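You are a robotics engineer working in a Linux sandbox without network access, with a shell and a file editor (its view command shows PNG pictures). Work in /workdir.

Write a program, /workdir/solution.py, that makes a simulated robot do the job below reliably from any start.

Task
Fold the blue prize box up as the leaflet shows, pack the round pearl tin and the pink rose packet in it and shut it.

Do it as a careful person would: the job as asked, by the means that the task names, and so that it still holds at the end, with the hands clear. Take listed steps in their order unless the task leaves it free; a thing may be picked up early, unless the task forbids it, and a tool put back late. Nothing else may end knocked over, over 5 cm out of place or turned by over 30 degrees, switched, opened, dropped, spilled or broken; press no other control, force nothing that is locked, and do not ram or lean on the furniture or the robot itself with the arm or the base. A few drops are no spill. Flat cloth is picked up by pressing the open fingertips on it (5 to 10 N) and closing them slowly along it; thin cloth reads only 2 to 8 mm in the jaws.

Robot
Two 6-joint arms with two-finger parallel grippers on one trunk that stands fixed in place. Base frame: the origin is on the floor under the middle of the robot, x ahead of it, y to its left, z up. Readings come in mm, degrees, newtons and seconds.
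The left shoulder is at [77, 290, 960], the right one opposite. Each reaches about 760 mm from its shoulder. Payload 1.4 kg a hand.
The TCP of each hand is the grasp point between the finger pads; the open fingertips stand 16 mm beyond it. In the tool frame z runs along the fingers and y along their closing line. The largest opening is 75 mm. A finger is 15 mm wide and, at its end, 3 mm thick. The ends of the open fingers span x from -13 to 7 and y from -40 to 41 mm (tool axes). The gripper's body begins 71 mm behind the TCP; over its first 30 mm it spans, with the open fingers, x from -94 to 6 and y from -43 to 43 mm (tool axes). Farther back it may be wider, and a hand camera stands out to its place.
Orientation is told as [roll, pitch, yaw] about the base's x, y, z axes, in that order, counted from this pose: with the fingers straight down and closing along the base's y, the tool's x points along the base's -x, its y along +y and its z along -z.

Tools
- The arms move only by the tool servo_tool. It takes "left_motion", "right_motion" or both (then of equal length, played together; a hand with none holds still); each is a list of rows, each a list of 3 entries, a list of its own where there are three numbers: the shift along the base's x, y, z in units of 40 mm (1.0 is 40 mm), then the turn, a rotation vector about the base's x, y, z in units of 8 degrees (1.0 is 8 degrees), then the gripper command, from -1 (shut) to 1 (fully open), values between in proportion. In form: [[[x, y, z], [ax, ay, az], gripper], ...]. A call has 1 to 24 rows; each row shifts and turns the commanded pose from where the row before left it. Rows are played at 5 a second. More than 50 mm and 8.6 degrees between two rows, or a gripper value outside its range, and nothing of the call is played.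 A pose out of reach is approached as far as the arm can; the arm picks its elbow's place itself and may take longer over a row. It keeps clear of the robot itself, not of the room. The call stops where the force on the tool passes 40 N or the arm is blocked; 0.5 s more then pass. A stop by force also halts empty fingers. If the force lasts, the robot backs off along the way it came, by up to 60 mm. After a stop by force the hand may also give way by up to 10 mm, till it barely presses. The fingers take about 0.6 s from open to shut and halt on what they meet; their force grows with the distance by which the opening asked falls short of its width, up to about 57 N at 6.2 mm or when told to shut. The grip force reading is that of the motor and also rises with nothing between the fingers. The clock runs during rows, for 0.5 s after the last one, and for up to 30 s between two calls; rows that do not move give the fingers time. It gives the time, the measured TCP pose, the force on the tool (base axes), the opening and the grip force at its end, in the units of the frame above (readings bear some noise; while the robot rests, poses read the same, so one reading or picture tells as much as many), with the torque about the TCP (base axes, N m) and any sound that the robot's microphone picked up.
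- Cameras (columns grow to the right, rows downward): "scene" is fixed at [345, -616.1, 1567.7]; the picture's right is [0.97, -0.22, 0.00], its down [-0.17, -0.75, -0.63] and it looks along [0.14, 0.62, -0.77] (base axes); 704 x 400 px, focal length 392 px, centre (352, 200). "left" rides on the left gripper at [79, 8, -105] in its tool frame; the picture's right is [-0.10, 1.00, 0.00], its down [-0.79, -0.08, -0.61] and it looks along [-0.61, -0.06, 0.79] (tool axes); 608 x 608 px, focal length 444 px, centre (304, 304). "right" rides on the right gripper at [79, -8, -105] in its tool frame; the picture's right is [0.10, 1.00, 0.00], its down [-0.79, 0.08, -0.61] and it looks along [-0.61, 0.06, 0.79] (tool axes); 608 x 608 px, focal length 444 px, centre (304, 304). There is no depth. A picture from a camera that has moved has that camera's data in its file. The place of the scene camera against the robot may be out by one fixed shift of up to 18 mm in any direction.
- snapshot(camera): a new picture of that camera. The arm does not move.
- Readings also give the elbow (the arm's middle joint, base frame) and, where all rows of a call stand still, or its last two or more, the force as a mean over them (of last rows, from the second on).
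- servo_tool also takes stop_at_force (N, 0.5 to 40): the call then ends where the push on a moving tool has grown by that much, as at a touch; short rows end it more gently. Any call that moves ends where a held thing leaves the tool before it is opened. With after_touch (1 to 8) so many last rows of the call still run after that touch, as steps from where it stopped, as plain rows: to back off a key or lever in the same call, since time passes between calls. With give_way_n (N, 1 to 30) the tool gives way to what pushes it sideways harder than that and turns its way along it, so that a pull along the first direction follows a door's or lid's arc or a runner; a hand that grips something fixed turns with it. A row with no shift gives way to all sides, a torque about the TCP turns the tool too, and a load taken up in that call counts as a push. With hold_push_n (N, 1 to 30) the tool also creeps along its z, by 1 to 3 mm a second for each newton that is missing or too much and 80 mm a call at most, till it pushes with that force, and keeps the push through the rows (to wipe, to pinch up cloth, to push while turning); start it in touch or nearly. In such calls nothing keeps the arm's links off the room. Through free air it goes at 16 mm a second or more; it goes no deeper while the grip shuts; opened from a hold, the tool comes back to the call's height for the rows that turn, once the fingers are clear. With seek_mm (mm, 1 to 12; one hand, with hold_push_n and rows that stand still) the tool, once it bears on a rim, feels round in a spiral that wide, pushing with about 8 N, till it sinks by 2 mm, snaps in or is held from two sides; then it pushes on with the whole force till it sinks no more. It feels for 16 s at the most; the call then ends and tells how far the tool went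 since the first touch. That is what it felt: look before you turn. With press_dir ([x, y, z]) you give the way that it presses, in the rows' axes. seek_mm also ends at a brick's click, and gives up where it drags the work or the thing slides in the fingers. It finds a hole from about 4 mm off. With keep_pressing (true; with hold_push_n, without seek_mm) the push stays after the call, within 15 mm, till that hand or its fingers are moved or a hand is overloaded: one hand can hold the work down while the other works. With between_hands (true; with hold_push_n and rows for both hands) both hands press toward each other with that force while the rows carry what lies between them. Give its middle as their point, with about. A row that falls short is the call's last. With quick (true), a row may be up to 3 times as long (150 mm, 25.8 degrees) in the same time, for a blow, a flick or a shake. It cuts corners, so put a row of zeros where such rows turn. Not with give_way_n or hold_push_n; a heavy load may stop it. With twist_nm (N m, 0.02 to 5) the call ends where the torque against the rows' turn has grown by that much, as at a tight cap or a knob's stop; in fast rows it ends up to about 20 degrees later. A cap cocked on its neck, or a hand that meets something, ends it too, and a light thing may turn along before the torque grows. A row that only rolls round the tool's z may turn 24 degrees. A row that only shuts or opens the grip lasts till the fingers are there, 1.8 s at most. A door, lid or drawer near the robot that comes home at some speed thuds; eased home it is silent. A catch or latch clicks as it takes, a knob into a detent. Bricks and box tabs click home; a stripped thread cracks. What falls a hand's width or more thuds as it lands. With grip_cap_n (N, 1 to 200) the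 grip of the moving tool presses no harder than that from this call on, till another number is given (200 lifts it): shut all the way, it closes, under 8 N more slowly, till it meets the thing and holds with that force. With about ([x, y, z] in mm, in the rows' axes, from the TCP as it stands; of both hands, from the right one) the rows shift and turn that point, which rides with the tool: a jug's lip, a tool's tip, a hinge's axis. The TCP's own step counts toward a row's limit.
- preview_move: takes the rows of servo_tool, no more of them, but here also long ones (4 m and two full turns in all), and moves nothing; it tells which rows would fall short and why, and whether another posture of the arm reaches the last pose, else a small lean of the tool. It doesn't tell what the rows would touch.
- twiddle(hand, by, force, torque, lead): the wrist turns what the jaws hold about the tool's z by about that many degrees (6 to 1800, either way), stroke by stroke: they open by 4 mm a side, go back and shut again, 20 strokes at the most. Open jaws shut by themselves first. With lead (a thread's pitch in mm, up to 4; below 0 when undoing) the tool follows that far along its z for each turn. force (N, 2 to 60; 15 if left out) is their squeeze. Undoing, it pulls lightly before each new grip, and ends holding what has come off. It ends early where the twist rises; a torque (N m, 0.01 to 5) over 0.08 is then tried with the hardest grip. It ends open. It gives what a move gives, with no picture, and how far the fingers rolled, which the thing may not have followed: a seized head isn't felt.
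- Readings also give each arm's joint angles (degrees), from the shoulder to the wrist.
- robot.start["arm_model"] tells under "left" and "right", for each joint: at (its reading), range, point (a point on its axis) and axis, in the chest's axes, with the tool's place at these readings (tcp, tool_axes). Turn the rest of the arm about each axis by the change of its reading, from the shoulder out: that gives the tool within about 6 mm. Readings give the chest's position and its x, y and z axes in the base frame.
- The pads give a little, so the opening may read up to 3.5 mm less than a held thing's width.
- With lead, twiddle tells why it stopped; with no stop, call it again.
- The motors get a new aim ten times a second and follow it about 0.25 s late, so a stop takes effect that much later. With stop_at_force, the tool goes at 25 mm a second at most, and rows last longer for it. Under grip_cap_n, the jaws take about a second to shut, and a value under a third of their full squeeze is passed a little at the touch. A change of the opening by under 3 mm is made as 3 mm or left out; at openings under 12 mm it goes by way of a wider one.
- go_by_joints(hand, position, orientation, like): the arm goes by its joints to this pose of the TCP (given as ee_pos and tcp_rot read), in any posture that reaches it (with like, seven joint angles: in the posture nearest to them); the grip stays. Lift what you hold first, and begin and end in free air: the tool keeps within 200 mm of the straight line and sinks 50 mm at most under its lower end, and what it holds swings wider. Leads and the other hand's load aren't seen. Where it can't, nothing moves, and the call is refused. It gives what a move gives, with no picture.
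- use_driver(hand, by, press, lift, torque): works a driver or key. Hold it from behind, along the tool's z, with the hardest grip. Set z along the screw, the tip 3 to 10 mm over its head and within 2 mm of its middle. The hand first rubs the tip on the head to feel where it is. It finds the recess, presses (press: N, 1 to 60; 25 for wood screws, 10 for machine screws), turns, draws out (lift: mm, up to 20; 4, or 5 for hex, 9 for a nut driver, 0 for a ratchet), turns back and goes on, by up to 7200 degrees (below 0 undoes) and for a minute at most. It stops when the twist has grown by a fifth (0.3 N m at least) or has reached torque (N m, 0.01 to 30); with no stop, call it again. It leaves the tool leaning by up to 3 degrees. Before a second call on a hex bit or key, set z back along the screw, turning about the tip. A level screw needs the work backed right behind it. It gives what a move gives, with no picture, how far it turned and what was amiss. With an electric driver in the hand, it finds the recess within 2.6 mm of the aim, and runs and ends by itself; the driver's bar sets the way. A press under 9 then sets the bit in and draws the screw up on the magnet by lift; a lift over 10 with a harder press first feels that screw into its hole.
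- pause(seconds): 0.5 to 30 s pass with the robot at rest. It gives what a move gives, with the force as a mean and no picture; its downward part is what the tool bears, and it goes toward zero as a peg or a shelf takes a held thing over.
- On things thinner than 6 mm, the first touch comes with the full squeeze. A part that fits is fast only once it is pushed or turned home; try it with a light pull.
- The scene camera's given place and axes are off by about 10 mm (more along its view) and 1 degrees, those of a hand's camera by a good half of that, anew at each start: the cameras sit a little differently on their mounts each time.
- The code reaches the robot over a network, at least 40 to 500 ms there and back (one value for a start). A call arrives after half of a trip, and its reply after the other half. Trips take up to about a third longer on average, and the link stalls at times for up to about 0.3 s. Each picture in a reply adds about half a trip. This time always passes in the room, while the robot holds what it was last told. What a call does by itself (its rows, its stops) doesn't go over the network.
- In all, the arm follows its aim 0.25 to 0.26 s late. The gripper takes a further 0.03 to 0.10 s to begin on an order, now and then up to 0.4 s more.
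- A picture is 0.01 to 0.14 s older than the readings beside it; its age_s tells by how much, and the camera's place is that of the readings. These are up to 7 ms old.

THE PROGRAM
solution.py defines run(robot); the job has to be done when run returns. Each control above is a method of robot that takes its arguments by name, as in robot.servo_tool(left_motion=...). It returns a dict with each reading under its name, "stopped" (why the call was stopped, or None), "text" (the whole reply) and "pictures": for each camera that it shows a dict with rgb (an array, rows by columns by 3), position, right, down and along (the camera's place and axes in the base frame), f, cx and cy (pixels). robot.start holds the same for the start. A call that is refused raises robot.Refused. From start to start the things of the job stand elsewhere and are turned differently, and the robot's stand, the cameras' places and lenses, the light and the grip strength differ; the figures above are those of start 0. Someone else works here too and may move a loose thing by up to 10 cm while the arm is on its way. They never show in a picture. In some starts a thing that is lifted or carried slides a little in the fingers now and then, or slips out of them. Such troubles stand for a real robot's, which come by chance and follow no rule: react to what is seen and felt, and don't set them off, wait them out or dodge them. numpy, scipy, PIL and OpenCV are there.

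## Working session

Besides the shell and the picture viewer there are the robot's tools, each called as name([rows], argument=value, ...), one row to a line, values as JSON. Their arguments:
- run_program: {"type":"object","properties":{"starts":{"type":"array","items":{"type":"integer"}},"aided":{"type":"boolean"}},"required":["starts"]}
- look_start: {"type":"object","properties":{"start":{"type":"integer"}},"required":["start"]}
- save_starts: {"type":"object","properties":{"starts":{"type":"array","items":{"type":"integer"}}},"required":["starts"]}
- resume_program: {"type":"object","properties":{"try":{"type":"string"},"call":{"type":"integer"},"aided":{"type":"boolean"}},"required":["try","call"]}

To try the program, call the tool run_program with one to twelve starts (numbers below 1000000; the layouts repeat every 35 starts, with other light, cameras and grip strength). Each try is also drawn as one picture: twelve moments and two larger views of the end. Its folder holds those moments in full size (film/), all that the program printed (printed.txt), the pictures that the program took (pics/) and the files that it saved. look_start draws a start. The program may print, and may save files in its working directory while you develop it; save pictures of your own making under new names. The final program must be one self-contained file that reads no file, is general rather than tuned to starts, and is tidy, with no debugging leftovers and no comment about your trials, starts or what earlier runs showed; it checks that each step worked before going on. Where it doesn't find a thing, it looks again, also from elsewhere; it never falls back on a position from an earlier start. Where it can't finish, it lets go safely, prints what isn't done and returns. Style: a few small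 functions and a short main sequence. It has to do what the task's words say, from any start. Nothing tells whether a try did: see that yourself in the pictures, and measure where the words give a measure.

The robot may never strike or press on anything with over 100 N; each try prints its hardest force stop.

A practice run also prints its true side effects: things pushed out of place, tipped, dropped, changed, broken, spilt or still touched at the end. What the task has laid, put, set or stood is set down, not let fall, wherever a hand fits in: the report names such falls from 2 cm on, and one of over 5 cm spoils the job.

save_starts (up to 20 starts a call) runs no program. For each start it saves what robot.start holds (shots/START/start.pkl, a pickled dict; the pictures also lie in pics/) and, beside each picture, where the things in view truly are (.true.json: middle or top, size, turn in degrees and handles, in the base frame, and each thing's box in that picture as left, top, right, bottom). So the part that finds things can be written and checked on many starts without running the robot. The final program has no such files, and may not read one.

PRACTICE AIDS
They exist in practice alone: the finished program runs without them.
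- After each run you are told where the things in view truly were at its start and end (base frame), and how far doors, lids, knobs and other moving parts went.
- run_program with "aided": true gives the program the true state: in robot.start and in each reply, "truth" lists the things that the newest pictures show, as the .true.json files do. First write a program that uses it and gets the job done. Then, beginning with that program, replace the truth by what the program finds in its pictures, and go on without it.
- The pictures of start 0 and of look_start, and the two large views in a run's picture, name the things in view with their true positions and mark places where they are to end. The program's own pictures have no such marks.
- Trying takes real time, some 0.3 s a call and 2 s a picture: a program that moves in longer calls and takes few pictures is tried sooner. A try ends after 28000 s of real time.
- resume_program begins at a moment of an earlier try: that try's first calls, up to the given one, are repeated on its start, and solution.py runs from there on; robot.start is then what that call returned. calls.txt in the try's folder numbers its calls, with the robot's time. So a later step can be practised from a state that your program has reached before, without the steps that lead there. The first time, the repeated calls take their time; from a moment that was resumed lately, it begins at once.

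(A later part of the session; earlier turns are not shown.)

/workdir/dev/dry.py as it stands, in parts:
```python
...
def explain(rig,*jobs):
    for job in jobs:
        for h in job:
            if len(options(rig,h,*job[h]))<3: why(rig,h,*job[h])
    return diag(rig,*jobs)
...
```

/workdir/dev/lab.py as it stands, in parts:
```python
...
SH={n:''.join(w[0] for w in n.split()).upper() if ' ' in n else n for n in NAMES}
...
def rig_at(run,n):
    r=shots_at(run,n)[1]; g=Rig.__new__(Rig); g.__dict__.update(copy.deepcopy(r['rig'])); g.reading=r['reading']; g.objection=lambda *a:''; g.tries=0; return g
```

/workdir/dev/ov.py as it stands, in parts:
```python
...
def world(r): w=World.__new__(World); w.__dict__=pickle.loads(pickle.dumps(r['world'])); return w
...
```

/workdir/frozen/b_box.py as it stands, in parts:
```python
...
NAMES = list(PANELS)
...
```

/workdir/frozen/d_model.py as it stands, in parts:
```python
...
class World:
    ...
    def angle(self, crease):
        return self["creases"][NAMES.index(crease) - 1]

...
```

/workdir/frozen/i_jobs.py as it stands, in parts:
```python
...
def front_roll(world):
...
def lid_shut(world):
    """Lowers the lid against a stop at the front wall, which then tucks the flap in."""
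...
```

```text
truly, at the start (base frame, mm): blue prize box middle [383.0, -78.0, 751.0], turned 151.0 degrees; round pearl tin middle [453.0, 231.0, 760.0], turned -177.0 degrees; blue prize box inside top [383.0, -80.0, 753.0], turned 151.0 degrees; pink rose packet middle [453.0, -501.0, 760.0], turned 139.0 degrees; blue prize box back wall middle [332.0, -171.0, 751.0], turned to -0.0 degrees (shut 90.0, open 0.0); blue prize box lid middle [284.0, -259.0, 751.0], turned to -0.0 degrees (shut 90.0, open 0.0); blue prize box left back ear middle [434.0, -226.0, 751.0], turned to 0.0 degrees (shut 90.0, open 0.0); blue prize box left lid wing middle [375.0, -313.0, 751.0], turned to 0.0 degrees (shut 90.0, open 0.0); blue prize box right back ear middle [232.0, -115.0, 751.0], turned to 0.0 degrees (shut 90.0, open 0.0); blue prize box right lid wing middle [190.0, -211.0, 751.0], turned to 0.0 degrees (shut 90.0, open 0.0); blue prize box left side middle [485.0, -134.0, 751.0], turned to 0.0 degrees (shut 90.0, open 0.0); blue prize box lid flap middle [237.0, -343.0, 751.0], turned to 0.0 degrees (shut 90.0, open 0.0); blue prize box right side middle [282.0, -22.0, 751.0], turned to 0.0 degrees (shut 90.0, open 0.0); blue prize box front wall middle [435.0, 14.0, 751.0], turned to -0.0 degrees (shut 90.0, open 0.0); blue prize box left front ear middle [537.0, -40.0, 751.0], turned to -0.0 degrees (shut 90.0, open 0.0); blue prize box wall top middle [448.0, 38.0, 751.0], turned to -0.0 degrees (shut 90.0, open 0.0)
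truly, at the end (base frame, mm): blue prize box middle [388.0, 88.0, 751.0], turned -179.0 degrees; blue prize box inside top [388.0, 86.0, 753.0], turned -179.0 degrees; blue prize box wall top middle [387.0, 166.0, 800.0], turned to 79.1 degrees (shut 90.0, open 0.0); blue prize box front wall middle [387.0, 170.0, 776.0], turned to 89.5 degrees (shut 90.0, open 0.0); blue prize box inner wall middle [387.0, 162.0, 777.0], turned to 99.9 degrees (shut 90.0, open 0.0); blue prize box lid middle [389.0, 81.0, 797.0], turned to 94.2 degrees (shut 90.0, open 0.0); blue prize box right side middle [297.0, 86.0, 776.0], turned to 89.9 degrees (shut 90.0, open 0.0); blue prize box left side middle [480.0, 89.0, 776.0], turned to 89.5 degrees (shut 90.0, open 0.0); blue prize box back wall middle [390.0, 5.0, 776.0], turned to 87.5 degrees (shut 90.0, open 0.0); box leaflet middle [714.0, -140.0, 883.0], turned -96.0 degrees
truly, parts that move: blue prize box back wall turns from 90 (shut) to 0 (open) degrees: -0 at the start, -2.1 to 90.5 on the way, 87.5 at the end; blue prize box lid turns from 90 (shut) to 0 (open) degrees: -0 at the start, -0.6 to 94.3 on the way, 94.2 at the end; blue prize box left back ear turns from 90 (shut) to 0 (open) degrees: 0 at the start, -9.6 to 148.7 on the way, 89.6 at the end; blue prize box left lid wing turns from 90 (shut) to 0 (open) degrees: 0 at the start, 0 to 170.9 on the way, 99.6 at the end; blue prize box right back ear turns from 90 (shut) to 0 (open) degrees: 0 at the start, -26.1 to 153.5 on the way, 89.4 at the end; blue prize box right lid wing turns from 90 (shut) to 0 (open) degrees: 0 at the start, 0 to 165 on the way, 96.6 at the end; blue prize box left side turns from 90 (shut) to 0 (open) degrees: 0 at the start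, 0 to 139.3 on the way, 89.5 at the end; blue prize box lid flap turns from 90 (shut) to 0 (open) degrees: 0 at the start, 0 to 122.5 on the way, 85.5 at the end

start 37: the program ran to its end; ended at 695 s after 373 calls; force stops 0; side effects: none; picture: runs/098_start37/film.png
truly, at the start (base frame, mm): blue prize box middle [470.0, -106.0, 751.0], turned 177.0 degrees; blue prize box inside top [470.0, -108.0, 753.0], turned 177.0 degrees; pink rose packet middle [664.0, -393.0, 760.0], turned -22.0 degrees; blue prize box right lid wing middle [355.0, -310.0, 751.0], turned to 0.0 degrees (shut 90.0, open 0.0); blue prize box lid flap middle [456.0, -408.0, 751.0], turned to 0.0 degrees (shut 90.0, open 0.0); blue prize box lid middle [461.0, -312.0, 751.0], turned to 0.0 degrees (shut 90.0, open 0.0); blue prize box right back ear middle [350.0, -206.0, 751.0], turned to 0.0 degrees (shut 90.0, open 0.0); blue prize box back wall middle [466.0, -212.0, 751.0], turned to -0.0 degrees (shut 90.0, open 0.0); blue prize box left lid wing middle [566.0, -320.0, 751.0], turned to 0.0 degrees (shut 90.0, open 0.0)
truly, at the end (base frame, mm): blue prize box middle [390.0, 95.0, 751.0], turned -176.0 degrees; blue prize box wall top middle [384.0, 173.0, 800.0], turned to 79.6 degrees (shut 90.0, open 0.0); blue prize box front wall middle [384.0, 176.0, 776.0], turned to 89.5 degrees (shut 90.0, open 0.0); blue prize box inner wall middle [384.0, 169.0, 777.0], turned to 99.4 degrees (shut 90.0, open 0.0); blue prize box lid middle [390.0, 88.0, 796.0], turned to 94.9 degrees (shut 90.0, open 0.0); blue prize box right side middle [298.0, 88.0, 776.0], turned to 89.6 degrees (shut 90.0, open 0.0); blue prize box right lid wing middle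 [305.0, 84.0, 778.0], turned to 95.3 degrees (shut 90.0, open 0.0); blue prize box left side middle [481.0, 102.0, 776.0], turned to 89.7 degrees (shut 90.0, open 0.0); blue prize box back wall middle [396.0, 12.0, 776.0], turned to 87.6 degrees (shut 90.0, open 0.0)
truly, parts that move: blue prize box right lid wing turns from 90 (shut) to 0 (open) degrees: 0 at the start, 0 to 163.4 on the way, 95.3 at the end; blue prize box lid flap turns from 90 (shut) to 0 (open) degrees: 0 at the start, 0 to 119.7 on the way, 84.9 at the end; blue prize box lid turns from 90 (shut) to 0 (open) degrees: 0 at the start, -1 to 94.9 on the way, 94.9 at the end; blue prize box right back ear turns from 90 (shut) to 0 (open) degrees: 0 at the start, -20.4 to 157.9 on the way, 89.4 at the end; blue prize box back wall turns from 90 (shut) to 0 (open) degrees: -0 at the start, -1.3 to 90.5 on the way, 87.6 at the end; blue prize box left lid wing turns from 90 (shut) to 0 (open) degrees: 0 at the start, 0 to 172 on the way, 100.5 at the end; blue prize box right side turns from 90 (shut) to 0 (open) degrees: 0 at the start, -4.5 to 143.6 on the way, 89.6 at the end; blue prize box left back ear turns from 90 (shut) to 0 (open) degrees: 0 at the start, -11.8 to 150.5 on the way, 89.6 at the end

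start 38: the program ran to its end; ended at 845 s after 422 calls; force stops 0; side effects: none; picture: runs/098_start38/film.png
truly, at the start (base frame, mm): blue prize box middle [419.0, 14.0, 751.0], turned 173.0 degrees; round pearl tin middle [435.0, 370.0, 760.0], turned -79.0 degrees; blue prize box inside top [419.0, 12.0, 753.0], turned 173.0 degrees; pink rose packet middle [495.0, -351.0, 760.0], turned -138.0 degrees; blue prize box right front ear middle [318.0, 135.0, 751.0], turned to -0.0 degrees (shut 90.0, open 0.0); blue prize box right back ear middle [292.0, -76.0, 751.0], turned to 0.0 degrees (shut 90.0, open 0.0); blue prize box right side middle [305.0, 28.0, 751.0], turned to 0.0 degrees (shut 90.0, open 0.0); blue prize box right lid wing middle [289.0, -181.0, 751.0], turned to 0.0 degrees (shut 90.0, open 0.0); blue prize box back wall middle [406.0, -91.0, 751.0], turned to -0.0 degrees (shut 90.0, open 0.0); blue prize box lid middle [394.0, -191.0, 751.0], turned to 0.0 degrees (shut 90.0, open 0.0); blue prize box front wall middle [432.0, 119.0, 751.0], turned to -0.0 degrees (shut 90.0, open 0.0); blue prize box wall top middle [436.0, 146.0, 751.0], turned to -0.0 degrees (shut 90.0, open 0.0); blue prize box inner wall middle [439.0, 173.0, 751.0], turned to 0.0 degrees (shut 90.0, open 0.0); blue prize box lid flap middle [382.0, -286.0, 751.0], turned to 0.0 degrees (shut 90.0, open 0.0); blue prize box left back ear middle [521.0, -105.0, 751.0], turned to 0.0 degrees (shut 90.0, open 0.0); blue prize box left lid wing middle [498.0, -207.0, 751.0], turned to 0.0 degrees (shut 90.0, open 0.0)
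truly, at the end (base frame, mm): blue prize box middle [390.0, 93.0, 751.0], turned -178.0 degrees; blue prize box wall top middle [388.0, 171.0, 800.0], turned to 79.8 degrees (shut 90.0, open 0.0); blue prize box front wall middle [387.0, 175.0, 776.0], turned to 89.5 degrees (shut 90.0, open 0.0); blue prize box inner wall middle [388.0, 168.0, 777.0], turned to 99.2 degrees (shut 90.0, open 0.0); blue prize box lid flap middle [388.0, 163.0, 776.0], turned to 85.9 degrees (shut 90.0, open 0.0); blue prize box lid middle [390.0, 86.0, 798.0], turned to 93.8 degrees (shut 90.0, open 0.0); blue prize box right lid wing middle [305.0, 86.0, 779.0], turned to 96.1 degrees (shut 90.0, open 0.0); blue prize box right side middle [298.0, 90.0, 776.0], turned to 89.4 degrees (shut 90.0, open 0.0); blue prize box left side middle [482.0, 96.0, 776.0], turned to 89.4 degrees (shut 90.0, open 0.0); blue prize box back wall middle [392.0, 10.0, 776.0], turned to 87.5 degrees (shut 90.0, open 0.0); cotton craft rag middle [578.0, -622.0, 951.0], its own corners [[692.0, -512.0, 951.0], [474.0, -506.0, 951.0], [468.0, -726.0, 951.0], [686.0, -732.0, 951.0]], 100% lying open; box leaflet middle [689.0, -59.0, 883.0], turned -88.0 degrees
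truly, parts that move: blue prize box right front ear turns from 90 (shut) to 0 (open) degrees: -0 at the start, -4.7 to 151.3 on the way, 89.6 at the end; blue prize box right back ear turns from 90 (shut) to 0 (open) degrees: 0 at the start, -4.7 to 154 on the way, 89.7 at the end; blue prize box right side turns from 90 (shut) to 0 (open) degrees: 0 at the start, 0 to 136.8 on the way, 89.4 at the end; blue prize box right lid wing turns from 90 (shut) to 0 (open) degrees: 0 at the start, 0 to 164.2 on the way, 96.1 at the end; blue prize box back wall turns from 90 (shut) to 0 (open) degrees: -0 at the start, -1.3 to 90.5 on the way, 87.5 at the end; blue prize box lid turns from 90 (shut) to 0 (open) degrees: 0 at the start, -0.6 to 93.8 on the way, 93.8 at the end; blue prize box front wall turns from 90 (shut) to 0 (open) degrees: -0 at the start, -0 to 90.7 on the way, 89.5 at the end; blue prize box wall top turns from 90 (shut) to 0 (open) degrees: -0 at the start, -0 to 98 on the way, 79.8 at the end

start 39: the program ran to its end; ended at 1212 s after 580 calls; force stops 0; side effects: none; picture: runs/098_start39/film.png
truly, at the start (base frame, mm): blue prize box middle [330.0, -57.0, 751.0], turned -178.0 degrees; round pearl tin middle [327.0, 187.0, 760.0], turned 16.0 degrees; blue prize box inside top [330.0, -59.0, 753.0], turned -178.0 degrees; pink rose packet middle [402.0, -496.0, 760.0], turned 110.0 degrees; blue prize box front wall middle [327.0, 48.0, 751.0], turned to -0.0 degrees (shut 90.0, open 0.0); blue prize box right front ear middle [212.0, 47.0, 751.0], turned to -0.0 degrees (shut 90.0, open 0.0); blue prize box wall top middle [326.0, 76.0, 751.0], turned to -0.0 degrees (shut 90.0, open 0.0); blue prize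 box inner wall middle [326.0, 103.0, 751.0], turned to 0.0 degrees (shut 90.0, open 0.0); blue prize box right side middle [214.0, -61.0, 751.0], turned to 0.0 degrees (shut 90.0, open 0.0); blue prize box lid middle [336.0, -264.0, 751.0], turned to 0.0 degrees (shut 90.0, open 0.0); blue prize box right lid wing middle [231.0, -270.0, 751.0], turned to 0.0 degrees (shut 90.0, open 0.0); blue prize box left front ear middle [443.0, 53.0, 751.0], turned to -0.0 degrees (shut 90.0, open 0.0); blue prize box lid flap middle [339.0, -360.0, 751.0], turned to 0.0 degrees (shut 90.0, open 0.0); blue prize box left side middle [446.0, -54.0, 751.0], turned to 0.0 degrees (shut 90.0, open 0.0); blue prize box back wall middle [333.0, -163.0, 751.0], turned to -0.0 degrees (shut 90.0, open 0.0); blue prize box right back ear middle [218.0, -166.0, 751.0], turned to 0.0 degrees (shut 90.0, open 0.0)
truly, at the end (base frame, mm): blue prize box middle [394.0, 89.0, 751.0], turned -178.0 degrees; round pearl tin middle [435.0, 119.0, 763.0], turned -23.0 degrees; blue prize box inside top [394.0, 87.0, 753.0], turned -178.0 degrees; pink rose packet middle [312.0, -520.0, 760.0], turned 111.0 degrees; blue prize box lid flap middle [402.0, -102.0, 927.0], turned to 69.4 degrees (shut 90.0, open 0.0); blue prize box wall top middle [391.0, 167.0, 800.0], turned to 79.0 degrees (shut 90.0, open 0.0); blue prize box front wall middle [391.0, 171.0, 776.0], turned to 89.5 degrees (shut 90.0, open 0.0); blue prize box inner wall middle [391.0, 164.0, 777.0], turned to 100.0 degrees (shut 90.0, open 0.0); blue prize box lid middle [401.0, -71.0, 848.0], turned to 13.0 degrees (shut 90.0, open 0.0); blue prize box left lid wing middle [484.0, -54.0, 860.0], turned to 101.6 degrees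 (shut 90.0, open 0.0); blue prize box left side middle [486.0, 93.0, 776.0], turned to 88.8 degrees (shut 90.0, open 0.0); box leaflet middle [677.0, -136.0, 883.0], turned -89.0 degrees; blue prize box right lid wing middle [314.0, -61.0, 861.0], turned to 91.7 degrees (shut 90.0, open 0.0); blue prize box right side middle [303.0, 85.0, 776.0], turned to 89.7 degrees (shut 90.0, open 0.0); blue prize box left back ear middle [462.0, 13.0, 776.0], turned to 88.4 degrees (shut 90.0, open 0.0); blue prize box back wall middle [398.0, -10.0, 768.0], turned to 43.0 degrees (shut 90.0, open 0.0)
truly, parts that move: blue prize box front wall turns from 90 (shut) to 0 (open) degrees: -0 at the start, -0.1 to 90.7 on the way, 89.5 at the end; blue prize box right front ear turns from 90 (shut) to 0 (open) degrees: -0 at the start, -14.8 to 156.2 on the way, 89.6 at the end; blue prize box wall top turns from 90 (shut) to 0 (open) degrees: -0 at the start, -0 to 98 on the way, 79 at the end; blue prize box inner wall turns from 90 (shut) to 0 (open) degrees: 0 at the start, 0 to 109.8 on the way, 100 at the end; blue prize box right side turns from 90 (shut) to 0 (open) degrees: 0 at the start, 0 to 141.7 on the way, 89.7 at the end; blue prize box lid turns from 90 (shut) to 0 (open) degrees: 0 at the start, -0.9 to 31.3 on the way, 13 at the end; blue prize box right lid wing turns from 90 (shut) to 0 (open) degrees: 0 at the start, 0 to 155.3 on the way, 91.7 at the end; blue prize box left front ear turns from 90 (shut) to 0 (open) degrees: -0 at the start, -9.7 to 147.7 on the way, 89.6 at the end

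start 40: the program ran to its end; ended at 973 s after 483 calls; force stops 0; side effects: none; picture: runs/098_start40/film.png
truly, at the start (base frame, mm): blue prize box middle [317.0, -15.0, 751.0], turned 176.0 degrees; round pearl tin middle [344.0, 264.0, 760.0], turned -54.0 degrees; blue prize box inside top [317.0, -17.0, 753.0], turned 176.0 degrees; pink rose packet middle [536.0, -349.0, 760.0], turned -42.0 degrees; blue prize box back wall middle [309.0, -121.0, 751.0], turned to -0.0 degrees (shut 90.0, open 0.0); blue prize box lid middle [302.0, -221.0, 751.0], turned to 0.0 degrees (shut 90.0, open 0.0); blue prize box right back ear middle [194.0, -112.0, 751.0], turned to 0.0 degrees (shut 90.0, open 0.0); blue prize box left back ear middle [424.0, -129.0, 751.0], turned to 0.0 degrees (shut 90.0, open 0.0); blue prize box right lid wing middle [196.0, -216.0, 751.0], turned to 0.0 degrees (shut 90.0, open 0.0); blue prize box left lid wing middle [406.0, -232.0, 751.0], turned to 0.0 degrees (shut 90.0, open 0.0); blue prize box right side middle [202.0, -7.0, 751.0], turned to 0.0 degrees (shut 90.0, open 0.0); blue prize box left side middle [433.0, -24.0, 751.0], turned to 0.0 degrees (shut 90.0, open 0.0); blue prize box lid flap middle [294.0, -317.0, 751.0], turned to 0.0 degrees (shut 90.0, open 0.0); blue prize box front wall middle [325.0, 90.0, 751.0], turned to -0.0 degrees (shut 90.0, open 0.0); blue prize box wall top middle [327.0, 117.0, 751.0], turned to -0.0 degrees (shut 90.0, open 0.0); blue prize box right front ear middle [210.0, 100.0, 751.0], turned to -0.0 degrees (shut 90.0, open 0.0)
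truly, at the end (base frame, mm): blue prize box middle [381.0, 100.0, 751.0], turned -178.0 degrees; blue prize box inside top [381.0, 98.0, 753.0], turned -178.0 degrees; blue prize box wall top middle [378.0, 178.0, 800.0], turned to 82.1 degrees (shut 90.0, open 0.0); blue prize box front wall middle [378.0, 182.0, 776.0], turned to 89.5 degrees (shut 90.0, open 0.0); blue prize box inner wall middle [378.0, 175.0, 777.0], turned to 97.0 degrees (shut 90.0, open 0.0); blue prize box lid flap middle [379.0, 170.0, 773.0], turned to 84.9 degrees (shut 90.0, open 0.0); blue prize box lid middle [381.0, 93.0, 796.0], turned to 94.9 degrees (shut 90.0, open 0.0); blue prize box right side middle [289.0, 97.0, 776.0], turned to 89.7 degrees (shut 90.0, open 0.0); blue prize box right lid wing middle [296.0, 92.0, 778.0], turned to 96.1 degrees (shut 90.0, open 0.0); blue prize box left side middle [473.0, 103.0, 776.0], turned to 89.7 degrees (shut 90.0, open 0.0); blue prize box back wall middle [384.0, 17.0, 776.0], turned to 87.6 degrees (shut 90.0, open 0.0); cotton craft rag middle [528.0, -672.0, 951.0], its own corners [[642.0, -562.0, 951.0], [424.0, -556.0, 951.0], [418.0, -776.0, 951.0], [635.0, -782.0, 951.0]], 100% lying open
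truly, parts that move: blue prize box back wall turns from 90 (shut) to 0 (open) degrees: -0 at the start, -3.6 to 90.5 on the way, 87.6 at the end; blue prize box lid turns from 90 (shut) to 0 (open) degrees: 0 at the start, -0.7 to 94.9 on the way, 94.9 at the end; blue prize box right back ear turns from 90 (shut) to 0 (open) degrees: 0 at the start, -23.6 to 151.4 on the way, 89.4 at the end; blue prize box left back ear turns from 90 (shut) to 0 (open) degrees: 0 at the start, -11.4 to 147 on the way, 89.7 at the end; blue prize box right lid wing turns from 90 (shut) to 0 (open) degrees: 0 at the start, 0 to 164.3 on the way, 96.1 at the end; blue prize box left lid wing turns from 90 (shut) to 0 (open) degrees: 0 at the start, 0 to 170.3 on the way, 99.7 at the end; blue prize box right side turns from 90 (shut) to 0 (open) degrees: 0 at the start, 0 to 144.7 on the way, 89.7 at the end; blue prize box left side turns from 90 (shut) to 0 (open) degrees: 0 at the start, 0 to 140 on the way, 89.7 at the end

start 41: the program ran to its end; ended at 733 s after 401 calls; force stops 0; side effects: none; picture: runs/098_start41/film.png
truly, at the start (base frame, mm): blue prize box middle [426.0, 33.0, 751.0], turned 157.0 degrees; round pearl tin middle [474.0, 305.0, 760.0], turned -132.0 degrees; blue prize box inside top [425.0, 31.0, 753.0], turned 157.0 degrees; pink rose packet middle [572.0, -250.0, 760.0], turned 158.0 degrees; blue prize box lid flap middle [307.0, -245.0, 751.0], turned to 0.0 degrees (shut 90.0, open 0.0); blue prize box left lid wing middle [441.0, -201.0, 751.0], turned to 0.0 degrees (shut 90.0, open 0.0); blue prize box lid middle [345.0, -157.0, 751.0], turned to -0.0 degrees (shut 90.0, open 0.0); blue prize box right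 lid wing middle [247.0, -118.0, 751.0], turned to 0.0 degrees (shut 90.0, open 0.0); blue prize box right front ear middle [362.0, 177.0, 751.0], turned to -0.0 degrees (shut 90.0, open 0.0); blue prize box inner wall middle [489.0, 180.0, 751.0], turned to -0.0 degrees (shut 90.0, open 0.0); blue prize box back wall middle [384.0, -65.0, 751.0], turned to -0.0 degrees (shut 90.0, open 0.0)
truly, at the end (base frame, mm): blue prize box middle [395.0, 77.0, 751.0], turned 180.0 degrees; blue prize box wall top middle [395.0, 156.0, 800.0], turned to 81.2 degrees (shut 90.0, open 0.0); blue prize box front wall middle [395.0, 159.0, 776.0], turned to 89.5 degrees (shut 90.0, open 0.0); blue prize box inner wall middle [395.0, 152.0, 777.0], turned to 97.9 degrees (shut 90.0, open 0.0); blue prize box lid middle [395.0, 70.0, 797.0], turned to 94.3 degrees (shut 90.0, open 0.0); blue prize box right side middle [303.0, 78.0, 776.0], turned to 89.8 degrees (shut 90.0, open 0.0); blue prize box left side middle [487.0, 77.0, 776.0], turned to 89.5 degrees (shut 90.0, open 0.0); blue prize box back wall middle [395.0, -5.0, 776.0], turned to 87.6 degrees (shut 90.0, open 0.0)
truly, parts that move: blue prize box lid flap turns from 90 (shut) to 0 (open) degrees: 0 at the start, 0 to 123.7 on the way, 85.4 at the end; blue prize box left lid wing turns from 90 (shut) to 0 (open) degrees: 0 at the start, 0 to 172 on the way, 100.5 at the end; blue prize box lid turns from 90 (shut) to 0 (open) degrees: -0 at the start, -0.8 to 94.3 on the way, 94.3 at the end; blue prize box right lid wing turns from 90 (shut) to 0 (open) degrees: 0 at the start, 0 to 160.1 on the way, 93.9 at the end; blue prize box right front ear turns from 90 (shut) to 0 (open) degrees: -0 at the start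, -12.9 to 156.4 on the way, 89.6 at the end; blue prize box inner wall turns from 90 (shut) to 0 (open) degrees: -0 at the start, -0 to 103.2 on the way, 97.9 at the end; blue prize box back wall turns from 90 (shut) to 0 (open) degrees: -0 at the start, -1.4 to 90.5 on the way, 87.6 at the end; blue prize box right side turns from 90 (shut) to 0 (open) degrees: 0 at the start, -1.1 to 140.7 on the way, 89.8 at the end

start 43: the program ran to its end; ended at 746 s after 340 calls; force stops 0; side effects: none; picture: runs/098_start43/film.png
truly, at the start (base frame, mm): blue prize box middle [492.0, -114.0, 751.0], turned -179.0 degrees; round pearl tin middle [446.0, 141.0, 760.0], turned 119.0 degrees; blue prize box inside top [492.0, -116.0, 753.0], turned -179.0 degrees; pink rose packet middle [598.0, -521.0, 760.0], turned -9.0 degrees; blue prize box right front ear middle [375.0, -8.0, 751.0], turned to -0.0 degrees (shut 90.0, open 0.0); blue prize box right side middle [376.0, -116.0, 751.0], turned to 0.0 degrees (shut 90.0, open 0.0); blue prize box right back ear middle [378.0, -221.0, 751.0], turned to 0.0 degrees (shut 90.0, open 0.0); blue prize box right lid wing middle [389.0, -325.0, 751.0], turned to 0.0 degrees (shut 90.0, open 0.0); blue prize box wall top middle [490.0, 19.0, 751.0], turned to -0.0 degrees (shut 90.0, open 0.0); blue prize box front wall middle [491.0, -9.0, 751.0], turned to -0.0 degrees (shut 90.0, open 0.0); blue prize box inner wall middle [490.0, 46.0, 751.0], turned to 0.0 degrees (shut 90.0, open 0.0); blue prize box back wall middle [493.0, -220.0, 751.0], turned to -0.0 degrees (shut 90.0, open 0.0); blue prize box lid middle [495.0, -321.0, 751.0], turned to 0.0 degrees (shut 90.0, open 0.0); blue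 prize box lid flap middle [496.0, -417.0, 751.0], turned to 0.0 degrees (shut 90.0, open 0.0); blue prize box left front ear middle [606.0, -5.0, 751.0], turned to -0.0 degrees (shut 90.0, open 0.0); blue prize box left back ear middle [609.0, -218.0, 751.0], turned to 0.0 degrees (shut 90.0, open 0.0)
truly, at the end (base frame, mm): blue prize box middle [414.0, 15.0, 752.0], turned -178.0 degrees; round pearl tin middle [581.0, 235.0, 760.0], turned 122.0 degrees; blue prize box inside top [414.0, 14.0, 753.0], turned -178.0 degrees; pink rose packet middle [598.0, -521.0, 760.0], turned -9.0 degrees; blue prize box lid flap middle [424.0, -287.0, 752.0], turned to 0.2 degrees (shut 90.0, open 0.0); blue prize box right lid wing middle [315.0, -197.0, 752.0], turned to 0.3 degrees (shut 90.0, open 0.0); blue prize box lid middle [421.0, -191.0, 751.0], turned to -0.0 degrees (shut 90.0, open 0.0); blue prize box inner wall middle [410.0, 175.0, 752.0], turned to 0.2 degrees (shut 90.0, open 0.0); blue prize box wall top middle [410.0, 148.0, 752.0], turned to 0.3 degrees (shut 90.0, open 0.0); blue prize box right front ear middle [347.0, 91.0, 779.0], turned to 90.6 degrees (shut 90.0, open 0.0); blue prize box front wall middle [411.0, 121.0, 752.0], turned to -0.0 degrees (shut 90.0, open 0.0); blue prize box left lid wing middle [526.0, -191.0, 752.0], turned to 1.2 degrees (shut 90.0, open 0.0); blue prize box right back ear middle [349.0, -66.0, 778.0], turned to 87.9 degrees (shut 90.0, open 0.0); blue prize box back wall middle [418.0, -90.0, 751.0], turned to 0.0 degrees (shut 90.0, open 0.0); blue prize box left front ear middle [479.0, 99.0, 780.0], turned to 83.6 degrees (shut 90.0, open 0.0); blue prize box left back ear middle [486.0, -62.0, 780.0],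 turned to 87.0 degrees (shut 90.0, open 0.0)
truly, parts that move: blue prize box right front ear turns from 90 (shut) to 0 (open) degrees: -0 at the start, -16 to 156.7 on the way, 90.6 at the end; blue prize box right side turns from 90 (shut) to 0 (open) degrees: 0 at the start, -1 to 142 on the way, 83.4 at the end; blue prize box right back ear turns from 90 (shut) to 0 (open) degrees: 0 at the start, -16 to 153 on the way, 87.9 at the end; blue prize box right lid wing turns from 90 (shut) to 0 (open) degrees: 0 at the start, 0 to 0.3 on the way, 0.3 at the end; blue prize box wall top turns from 90 (shut) to 0 (open) degrees: -0 at the start, -0.2 to 0.3 on the way, 0.3 at the end; blue prize box front wall turns from 90 (shut) to 0 (open) degrees: -0 at the start, -0 to 1.8 on the way, -0 at the end; blue prize box inner wall turns from 90 (shut) to 0 (open) degrees: 0 at the start, 0 to 0.3 on the way, 0.2 at the end; blue prize box back wall turns from 90 (shut) to 0 (open) degrees: -0 at the start, -0.1 to 3.2 on the way, 0 at the end

start 44: the program ran to its end; ended at 850 s after 445 calls; force stops 0; side effects: none; picture: runs/098_start44/film.png
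truly, at the start (base frame, mm): blue prize box middle [413.0, 5.0, 751.0], turned 28.0 degrees; round pearl tin middle [596.0, 328.0, 760.0], turned -4.0 degrees; blue prize box inside top [412.0, 6.0, 753.0], turned 28.0 degrees; pink rose packet middle [465.0, -373.0, 760.0], turned -134.0 degrees; blue prize box left front ear middle [360.0, -144.0, 751.0], turned to -0.0 degrees (shut 90.0, open 0.0); blue prize box left side middle [310.0, -48.0, 751.0], turned to 0.0 degrees (shut 90.0, open 0.0); blue prize box lid flap middle [273.0, 273.0, 751.0], turned to 0.0 degrees (shut 90.0, open 0.0); blue prize box front wall middle [462.0, -89.0, 751.0], turned to -0.0 degrees (shut 90.0, open 0.0); blue prize box wall top middle [474.0, -113.0, 751.0], turned to -0.0 degrees (shut 90.0, open 0.0); blue prize box left back ear middle [262.0, 45.0, 751.0], turned to 0.0 degrees (shut 90.0, open 0.0); blue prize box inner wall middle [487.0, -137.0, 751.0], turned to -0.0 degrees (shut 90.0, open 0.0); blue prize box back wall middle [364.0, 99.0, 751.0], turned to -0.0 degrees (shut 90.0, open 0.0); blue prize box right lid wing middle [410.0, 239.0, 751.0], turned to 0.0 degrees (shut 90.0, open 0.0); blue prize box lid middle [317.0, 188.0, 751.0], turned to -0.0 degrees (shut 90.0, open 0.0); blue prize box right front ear middle [565.0, -37.0, 751.0], turned to -0.0 degrees (shut 90.0, open 0.0); blue prize box right side middle [515.0, 58.0, 751.0], turned to 0.0 degrees (shut 90.0, open 0.0)
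truly, at the end (base frame, mm): blue prize box middle [391.0, -83.0, 751.0], turned 3.0 degrees; blue prize box inside top [391.0, -81.0, 753.0], turned 3.0 degrees; blue prize box wall top middle [396.0, -161.0, 800.0], turned to 80.0 degrees (shut 90.0, open 0.0); blue prize box front wall middle [396.0, -165.0, 776.0], turned to 89.5 degrees (shut 90.0, open 0.0); blue prize box inner wall middle [396.0, -158.0, 777.0], turned to 99.0 degrees (shut 90.0, open 0.0); blue prize box lid middle [391.0, -76.0, 797.0], turned to 94.3 degrees (shut 90.0, open 0.0); blue prize box left side middle [300.0, -88.0, 776.0], turned to 89.5 degrees (shut 90.0, open 0.0); blue prize box left lid wing middle [306.0, -84.0, 779.0], turned to 96.1 degrees (shut 90.0, open 0.0); blue prize box right side middle [483.0, -78.0, 776.0], turned to 89.5 degrees (shut 90.0, open 0.0); blue prize box back wall middle [386.0, -1.0, 776.0], turned to 87.5 degrees (shut 90.0, open 0.0)
truly, parts that move: blue prize box left front ear turns from 90 (shut) to 0 (open) degrees: -0 at the start, -21 to 156.4 on the way, 89.6 at the end; blue prize box left side turns from 90 (shut) to 0 (open) degrees: 0 at the start, 0 to 143.7 on the way, 89.5 at the end; blue prize box lid flap turns from 90 (shut) to 0 (open) degrees: 0 at the start, 0 to 122.5 on the way, 85.5 at the end; blue prize box front wall turns from 90 (shut) to 0 (open) degrees: -0 at the start, -0 to 90.9 on the way, 89.5 at the end; blue prize box wall top turns from 90 (shut) to 0 (open) degrees: -0 at the start, -0 to 98 on the way, 80 at the end; blue prize box left back ear turns from 90 (shut) to 0 (open) degrees: 0 at the start, -20.9 to 150.6 on the way, 89.4 at the end; blue prize box inner wall turns from 90 (shut)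 to 0 (open) degrees: -0 at the start, -0 to 105.8 on the way, 99 at the end; blue prize box back wall turns from 90 (shut) to 0 (open) degrees: -0 at the start, -1.3 to 90.5 on the way, 87.5 at the end

start 47: the program ran to its end; ended at 954 s after 456 calls; force stops 0; side effects: none; picture: runs/098_start47/film.png
truly, at the start (base frame, mm): blue prize box middle [505.0, -108.0, 751.0], turned -15.0 degrees; round pearl tin middle [565.0, 336.0, 760.0], turned 26.0 degrees; blue prize box inside top [505.0, -107.0, 753.0], turned -15.0 degrees; pink rose packet middle [591.0, -391.0, 760.0], turned 118.0 degrees; blue prize box left front ear middle [366.0, -183.0, 751.0], turned to -0.0 degrees (shut 90.0, open 0.0); blue prize box left side middle [393.0, -79.0, 751.0], turned to 0.0 degrees (shut 90.0, open 0.0); blue prize box front wall middle [478.0, -211.0, 751.0], turned to -0.0 degrees (shut 90.0, open 0.0); blue prize box wall top middle [471.0, -237.0, 751.0], turned to -0.0 degrees (shut 90.0, open 0.0); blue prize box inner wall middle [464.0, -263.0, 751.0], turned to 0.0 degrees (shut 90.0, open 0.0); blue prize box left back ear middle [420.0, 23.0, 751.0], turned to 0.0 degrees (shut 90.0, open 0.0); blue prize box right front ear middle [590.0, -242.0, 751.0], turned to -0.0 degrees (shut 90.0, open 0.0); blue prize box back wall middle [532.0, -6.0, 751.0], turned to -0.0 degrees (shut 90.0, open 0.0); blue prize box right side middle [617.0, -138.0, 751.0], turned to 0.0 degrees (shut 90.0, open 0.0); blue prize box left lid wing middle [456.0, 121.0, 751.0], turned to 0.0 degrees (shut 90.0, open 0.0); blue prize box right back ear middle [643.0, -36.0, 751.0], turned to 0.0 degrees (shut 90.0, open 0.0); blue prize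 box lid middle [557.0, 91.0, 751.0], turned to 0.0 degrees (shut 90.0, open 0.0)
truly, at the end (base frame, mm): blue prize box middle [438.0, -78.0, 751.0], turned -1.0 degrees; blue prize box wall top middle [436.0, -156.0, 800.0], turned to 80.5 degrees (shut 90.0, open 0.0); blue prize box front wall middle [436.0, -159.0, 776.0], turned to 89.5 degrees (shut 90.0, open 0.0); blue prize box inner wall middle [436.0, -152.0, 777.0], turned to 98.5 degrees (shut 90.0, open 0.0); blue prize box left side middle [346.0, -76.0, 776.0], turned to 90.2 degrees (shut 90.0, open 0.0); blue prize box lid middle [438.0, -71.0, 796.0], turned to 94.9 degrees (shut 90.0, open 0.0); blue prize box left lid wing middle [352.0, -71.0, 778.0], turned to 94.1 degrees (shut 90.0, open 0.0); blue prize box right side middle [529.0, -79.0, 776.0], turned to 89.7 degrees (shut 90.0, open 0.0); blue prize box left back ear middle [374.0, 2.0, 775.0], turned to 89.4 degrees (shut 90.0, open 0.0); blue prize box back wall middle [439.0, 5.0, 776.0], turned to 87.6 degrees (shut 90.0, open 0.0)
truly, parts that move: blue prize box left front ear turns from 90 (shut) to 0 (open) degrees: -0 at the start, -14.1 to 155.8 on the way, 89.6 at the end; blue prize box left side turns from 90 (shut) to 0 (open) degrees: 0 at the start, -2.9 to 141.3 on the way, 90.2 at the end; blue prize box front wall turns from 90 (shut) to 0 (open) degrees: -0 at the start, -0 to 90.9 on the way, 89.5 at the end; blue prize box wall top turns from 90 (shut) to 0 (open) degrees: -0 at the start, -0 to 97.9 on the way, 80.5 at the end; blue prize box inner wall turns from 90 (shut) to 0 (open) degrees: 0 at the start, 0 to 104 on the way, 98.5 at the end; blue prize box left back ear turns from 90 (shut) to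 0 (open) degrees: 0 at the start, -14.1 to 152.9 on the way, 89.4 at the end; blue prize box right front ear turns from 90 (shut) to 0 (open) degrees: -0 at the start, -9.8 to 149.1 on the way, 89.6 at the end; blue prize box back wall turns from 90 (shut) to 0 (open) degrees: -0 at the start, -0.3 to 90.5 on the way, 87.6 at the end
```

```bash
cd /workdir; bash dev/B 098 | sed 's/ front=.*real/ real/; s/RESYNC [a-z]* \[[^]]*\]/RS/g; s/blue 0.00 hidden 0.00/ok/'
```

```text
## 098_start35: survey 0.99,mv,mv,E334,FS,FS,NS,FFE,FBE,mv,NFE,NBE,RS,roll,CLICK,ok,mv,FW,FW,NW,mv,back,flap,back,pack-tin,pack-tin,pack-packet,lid,DONE, 404  real 766 s 
## 098_start36: survey 0.99,aside-tin,mv,mv,E234,FS,NS,FS,NS,FFE,FBE,NFE,NBE,roll,CLICK,ok,mv,FW,NW,FW,NW,back,flap,back,pack-tin,pack-packet,RS,lid,DONE, 418  real 790 s 
## 098_start37: survey 0.93,mv,mv,E286,FS,FS,NS,FFE,FBE,NFE,NBE,roll,CLICK,RS,ok,mv,FW,FW,NW,back,flap,RS,back,pack-tin,pack-packet,lid,DONE, 373  real 706 s 
## 098_start38: survey 0.99,mv,E230,FS,FS,NS,FS,NS,FFE,FBE,NFE,NBE,roll,CLICK,ok,mv,FW,NW,FW,NW,RS,NW,back,flap,back,pack-tin,pack-packet,pack-packet,lid,DONE, 422  real 848 s 
## 098_start39: survey 0.99,aside-tin,mv,mv,E178,FS,FS,NS,FS,NS,FFE,FBE,mv,RS,NFE,NBE,roll,CLICK,ok,mv,FW,RS,NW,FW,NW,back,flap,back,pack-tin,pack-packet,pack-packet,pack-packet,pack-packet,pack-packet,pack-packet,RS,pack-packet,pack-packet,FAILED pack-packet did not come off, 580  real 1111 s 
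## 098_start40: survey 0.99,aside-tin,mv,E194,FS,FS,NS,NS,NS,NS,FS,NS,FFE,FBE,mv,NFE,NBE,NBE,roll,CLICK,ok,mv,FW,NW,FW,NW,back,flap,back,pack-tin,pack-packet,lid,DONE, 483  real 977 s 
## 098_start41: survey 0.99,aside-packet,mv,mv,E274,FS,FS,NS,FFE,FBE,NFE,NBE,mv,roll,CLICK,ok,mv,FW,FW,NW,back,flap,back,pack-tin,pack-packet,pack-packet,lid,DONE, 401  real 743 s 
## 098_start43: survey 0.99,aside-tin,mv,mv,E334,FS,FS,NS,FFE,FBE,mv,NFE,NBE,roll,mv,blue 1.00 hidden 0.00,roll,mv,blue 1.00 hidden 0.00,roll,mv,blue 1.00 hidden 0.00,roll,mv,blue 1.00 hidden 0.00,roll,mv,blue 1.00 hidden 0.00,roll,mv,blue 1.00 hidden 0.00,roll,mv,blue 1.00 hidden 0.00,roll,mv,blue 1.00 hidden 0.00,FAILED roll did not come off, 340  FS=80 FFE=84 FBE=87 NS=83 NFE=91 NBE=88 x=414 y=15 yaw=2 real 713 s 
## 098_start44: survey 0.99,survey 0.99,mv,mv,RS,E238,FS,FS,NS,FS,NS,FFE,FBE,RS,mv,NFE,NBE,mv,roll,CLICK,ok,mv,FW,NW,FW,NW,back,flap,back,pack-tin,pack-packet,lid,RS,DONE, 445  real 878 s 
## 098_start47: survey 0.99,survey 0.99,mv,mv,E330,FS,FS,RS,NS,FFE,FBE,mv,NFE,NBE,roll,ok,roll,mv,blue 0.00 hidden 0.00,press,CLICK,mv,FW,FW,NW,mv,back,flap,back,pack-tin,pack-packet,lid,DONE, 456  real 896 s 
## 098_start56: survey 0.99,mv,E230,FS,FS,NS,NS,FFE,FBE,NFE,NBE,roll,CLICK,ok,mv,FW,NW,FW,NW,back,flap,back,RS,pack-tin,pack-packet,lid,DONE, 381  real 713 s 
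## 098_start81: survey 0.99,aside-tin,mv,mv,E334,FS,FS,NS,RS,FFE,FBE,mv,NFE,NBE,roll,CLICK,ok,mv,FW,FW,NW,mv,back,flap,back,pack-tin,pack-tin,pack-packet,lid,lid,mv,lid,mv,lid,mv,lid,mv,lid,mv,lid,mv,lid,mv,FAILED lid did not come off, 484  real 998 s 
```

```bash
cd /workdir && awk '/packing the rose/{k++} k>=1&&k<=4' runs/098_start39/log.txt | cut -c1-200 | head -50; echo; awk '/rolling the/{k++} k>=1&&k<=3' runs/098_start43/log.txt | grep -v lag | cut -c1-170 | head -50
```

```text
== 398 packing the rose packet t=894
 plan 1s r lean(-7,23) yaw -72 o75
gift 402 packet 0.83 (382,-501,-71) e(-20,-5,-1)
403 . grip r(-22,-585,2)
gift 405 packet 0.00 (318,-6,-23) e(6,514,46)
look 410 0.86 (382,85,2) e(-12,-4,-0.2)
gift 410 packet 0.35 (632,-414,-60) e(320,106,9)
gift 413 packet 0.35 (632,-414,-60) e(320,106,9)
gift 416 packet 0.38 (647,-455,-60) e(335,65,9)
gift 419 packet 0.41 (425,115,-37) e(113,635,32)
gift 422 packet 0.50 (429,109,-50) e(117,629,19)
gift 425 packet 0.50 (424,126,-90) e(112,646,-21)
== 425 packing the rose packet t=950
 plan 1s l lean(-7,12) yaw -92 o75
gift 428 packet 0.34 (398,94,-99) e(86,614,-30)
look 432 0.87 (382,84,2) e(-12,-5,-0.3) FW=105/102
gift 432 packet 0.38 (619,-410,-60) e(307,110,9)
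gift 435 packet 0.38 (619,-410,-60) e(307,110,9)
gift 438 packet 0.38 (619,-410,-60) e(307,110,9)
gift 441 packet 0.41 (423,110,-50) e(111,630,19)
gift 444 packet 0.49 (425,114,-40) e(113,634,29)
gift 447 packet 0.50 (425,114,-40) e(113,634,29)
== 447 packing the rose packet t=986
 plan 1s l lean(-14,3) yaw -42 o75
gift 450 packet 0.36 (402,89,-44) e(90,609,24)
look 454 0.87 (382,85,2) e(-12,-4,-0.2) FW=105/102
gift 454 packet 0.35 (619,-409,-60) e(307,111,9)
gift 457 packet 0.35 (619,-409,-60) e(307,111,9)
gift 460 packet 0.35 (624,-418,-60) e(312,102,9)
gift 463 packet 0.41 (425,114,-40) e(113,634,29)
gift 466 packet 0.52 (425,114,-37) e(113,634,32)
gift 469 packet 0.52 (425,114,-40) e(113,634,29)
== 469 packing the rose packet t=1023
 plan 1s l lean(-14,3) yaw -42 o75
gift 472 packet 0.38 (400,88,-49) e(88,608,20)
look 476 0.87 (382,85,2) e(-12,-4,-0.2) FW=106/102
gift 476 packet 0.42 (417,29,10) e(105,549,79)
gift 479 packet 0.42 (417,29,10) e(105,549,79)
gift 482 packet 0.42 (417,29,10) e(105,549,79)
gift 485 packet 0.40 (428,110,-50) e(116,630,19)
gift 488 packet 0.50 (425,113,-40) e(113,633,29)
gift 491 packet 0.50 (431,110,-50) e(119,630,19)

== 198 rolling the front wall t=427
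== 198 moving the box t=427
 plan 4s l lean(-0,20) yaw 58 o0 r lean(-0,-20) yaw -90 o0
 glance 203 0.93 2606 (1.6,-0.3,0.0) (0.3,-0.7,0.0)
look 210 0.95 (437,15,2) e(-3,-2,-0.5)
look 213 0.49 (436,14,2) e(-4,-3,-0.1) front=90/-0 rim=81/0 inner=98/0 FS=90 FFE=90/84 NS=90/84
== 213 blue 1.00 hidden 0.00 t=462
look 216 0.96 (437,15,2) e(-3,-2,-0.4)
== 216 rolling the front wall t=469
== 216 moving the box t=469
 plan 4s l lean(-0,20) yaw 58 o0 r lean(-0,-20) yaw -90 o0
 glance 221 0.95 2653 (1.1,-0.4,0.0) (0.0,-0.7,0.1)
look 228 0.97 (433,16,1) e(-3,-1,-0.5) rim=-7/0 inner=5/0
look 231 0.49 (432,14,1) e(-4,-3,-0.1) front=90/-0 rim=81/0 inner=98/0 FS=90 FFE=90/84 NS=90/84
== 231 blue 1.00 hidden 0.00 t=503
look 234 0.96 (433,16,1) e(-3,-1,-0.5) rim=-8/0 inner=6/0
== 234 rolling the front wall t=510
== 234 moving the box t=510
 plan 9s l lean(-0,20) yaw -28 o0 r lean(-0,-20) yaw -0 o0
 glance 238 0.94 3037 (0.1,-0.7,-0.0) (-0.4,-0.7,0.2)
look 244 0.93 (450,15,0) e(-3,-2,-0.7) rim=-11/0 inner=11/0
look 247 0.49 (449,14,1) e(-4,-3,-0.3) front=90/-0 rim=81/0 inner=98/0 FS=90 FFE=90/84 NS=90/83
== 247 blue 1.00 hidden 0.00 t=538
look 250 0.94 (450,15,0) e(-3,-2,-0.7) rim=-10/0 inner=9/0
```

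```bash
cd /workdir && awk '/packing the rose/{k++} k>=1' runs/098_start81/log.txt | grep -v lag| cut -c1-200 | head -42; bash dev/S 098_start47 rolling 1
```

```text
== 386 packing the rose packet t=842
 plan 1s r lean(-36,-5) yaw 8 o75
gift 389 packet 0.84 (617,-499,9) e(-2,6,0)
390 . grip r(155,-590,1) o 44.1
gift 393 packet 0.69 (448,50,2) e(2,6,1)
look 397 0.82 (443,84,2) e(-2,8,0.6)
== 397 folding the lid t=870
look 400 0.86 (442,84,2) e(-3,8,0.6)
== 400 folding the lid t=873
== 400 moving the box t=873
 plan 1s l lean(-15,-0) yaw -0 o45
 glance 403 0.98 1156 (-0.5,-1.1,0.0) (1.2,-1.5,-0.0)
look 409 0.80 (430,81,1) e(-2,7,0.5) flap=74/70
look 412 0.85 (430,81,1) e(-2,7,0.6) flap=76/70
== 412 folding the lid t=897
== 412 moving the box t=897
 plan 1s l lean(-15,-0) yaw -0 o45
 glance 415 0.92 1324 (-0.6,-1.2,-0.0) (1.2,-1.5,-0.0)
look 421 0.89 (447,81,0) e(-3,8,1.2) flap=75/70
look 424 0.89 (447,81,0) e(-3,8,1.2) flap=75/70
== 424 folding the lid t=920
== 424 moving the box t=920
 plan 1s l lean(-15,-0) yaw -0 o45
 glance 427 0.98 1100 (-0.7,-1.0,0.0) (0.8,-1.3,0.0)
look 433 0.81 (422,82,1) e(-2,8,0.7) flap=75/70
look 436 0.88 (421,82,1) e(-3,8,0.7) flap=75/70
== 436 folding the lid t=943
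== 436 moving the box t=943
 plan 1s l lean(-27,-0) yaw -0 o45
 glance 439 0.87 690 (0.1,0.3,0.0) (0.0,0.3,-0.0)
look 445 0.89 (456,79,0) e(-3,8,1.2) flap=75/70
look 448 0.89 (456,79,0) e(-3,8,1.2) flap=75/70
== 448 folding the lid t=966
== 448 moving the box t=966
 plan 0s l lean(-15,-0) yaw -0 o45
 glance 451 0.98 1087 (-0.6,-0.7,0.0) (1.0,-1.1,-0.0)
look 457 0.85 (412,82,1) e(-3,8,0.7) flap=75/70
look 460 0.87 (412,82,1) e(-3,8,0.7) flap=75/70
== 460 folding the lid t=989
== 460 moving the box t=989
 plan 1s l lean(-15,-0) yaw -0 o45
 glance 463 0.94 872 (-0.2,0.3,0.0) (0.4,0.2,0.0)
== 191 rolling the front wall t=388
 plan 2s l lean(-10,29) yaw 5 o0 r lean(-8,-20) yaw 93 o40
5 m(5,0,-1) d(-0,-6,-0.0) l(-6,172,5) r(-94,-42,30) front=3 NS=80 NFE=84 x=430 y=5 tilt=3
6 m(5,11,-5) d(0,-9,-0.7) l(-3,158,13) r(-94,-43,18) o 3.4 rim=2 inner=2 NS=83 y=-11
7 m(6,11,-6) d(2,-9,-1.2) l(-1,156,20) r(-93,-42,18) front=8 back=2 x=432
8 m(6,4,4) d(2,-9,-1.2) l(-1,149,37) r(-93,-42,17) front=16 rim=8 inner=7
9 m(6,-5,8) d(2,-9,-1.4) l(-1,137,57) r(-93,-41,17) front=30 yaw=-2
9 m(5,-6,5) d(3,-10,-1.9) l(3,136,61) r(-92,-42,17) x=434 y=-14
9 m(4,-4,3) d(4,-11,-2.4) l(6,133,63) r(-91,-42,17) front=32
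10 m(-4,-2,-3) d(5,-12,-2.7) l(14,106,88) r(-91,-43,17) front=52 y=-16 tilt=1
11 m(-15,4,-7) d(3,-11,-2.1) l(22,81,98) r(-92,-43,16) front=71 rim=6 inner=6 NFE=86
12 m(-20,4,-7) d(1,-10,-0.4) l(21,88,84) r(-92,-45,15) front=82 back=0 FFE=88 NS=88 NFE=89 x=430 y=-12 yaw=-0
13 m(-4,2,1) d(-1,-9,-0.2) l(3,75,74) r(-93,-43,15) front=91 FFE=91
14 m(15,-18,15) d(0,-10,-0.4) l(-14,83,45) r(-92,-45,15) rim=3 inner=2
15 m(14,-11,7) d(0,-11,-0.5) l(-13,74,46) r(-92,-45,15)
16 m(24,-17,33) d(0,-11,-0.5) l(-23,79,7) r(-89,-44,21) front=57 FFE=85 NS=84 NBE=86 y=-51
look 213 0.27 (418,-20,4) e(-11,43,1.8) front=89/50 rim=81/1 inner=98/1 FS=90/81 FFE=90/85 NS=90/84 NFE=90/89
```

```bash
cd /workdir/dev && python - <<'EOF'
from dry import *
g=rig_at('098_start43',210); print({SH[k]:round(g.world.angle(k)) for k in NAMES[1:]})
print(explain(g,*front_roll(g.world)))
g=rig_at('098_start81',400); print({SH[k]:round(g.world.angle(k)) for k in NAMES[1:]})
print(explain(g,*lid_shut(g.world)))
EOF
sed -n '/^def raised_card/,/^$/p' ../src/b_box.py; sed -n '/def search(/,/^$/p' ../src/d_model.py
```

```text
{'front': 0, 'rim': 0, 'inner': 0, 'back': 0, 'lid': 0, 'flap': 0, 'FS': 82, 'FFE': 84, 'FBE': 88, 'FW': 0, 'NS': 85, 'NFE': 92, 'NBE': 88, 'NW': 0}
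    left lean(10,22) yaw -4 card=-4@23 q3=4@21 q4=5@21
    left lean(-10,22) yaw 4 card=-4@0 lead=18@23 q4=32@31
    right lean(7,-30) yaw -95 card=-9@11 q6=7@6 q3=11@19
    right lean(8,-20) yaw -93 q3=-11@19 card=-5@0 q4=3@19
    left lean(10,22) yaw -4 card=-4@23 q3=4@21 q4=5@21
    left lean(-10,22) yaw 4 card=-4@0 lead=18@23 q4=32@31
l:0 r:0 || l:0 r:4
{'front': 89, 'rim': 81, 'inner': 98, 'back': 44, 'lid': 11, 'flap': 73, 'FS': 90, 'FFE': 90, 'FBE': 80, 'FW': 102, 'NS': 90, 'NFE': 90, 'NBE': 89, 'NW': 95}
    left lean(-0,18) yaw 90 card=-13@20 q6=19@12 q4=29@21
    left lean(-0,25) yaw 90 card=-45@9 q6=21@12 q4=30@21
r:3 l:0
def raised_card(angles, flat="floor", without=()):
    """Points on the parts of the card that stand off the table."""
    points = card_points(angles, flat)
    return points[(points[:, 2] > 12) & ~np.isin(FACE_PANEL, [NAMES.index(name) for name in without])]

    def search(self, shots, thing, pose, reach, yaws, step=12, table=None):
        """The pose (x, y, yaw) near this one at which a thing's points show the surfaces that they should,
        and its score, which is about 1 for one clear sighting."""
        (points, rewards), views = thing, [self.camera(shot)[0] for shot in shots]
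        for _ in range(3):
            places = grid(*[np.arange(-way, way + 0.1, step) for way in reach], [TABLE]) + (*pose[:2], 0)
            scores = np.zeros((len(yaws), len(places)))
            for (k, yaw), (shot, view) in product(enumerate(yaws), zip(shots, views)):
                kinds = shot.kind_at(view.pixels(places[:, None] + points @ turn(Z * (pose[2] + yaw)).T))
                scores[k] += np.maximum(rewards[range(len(points)), kinds].mean(axis=1), 0) ** 3
            scores *= table.room(places, 40) > 10 if table else 1
            k, place = np.unravel_index(np.argmax(scores), scores.shape)
            pose, reach, step = vec(*places[place, :2], pose[2] + yaws[k]), (step, step), step / 3
            yaws = np.linspace(-1, 1, 7) * (yaws[1] - yaws[0]) if len(yaws) > 1 else [0]
        return pose, np.cbrt(np.max(scores))
```

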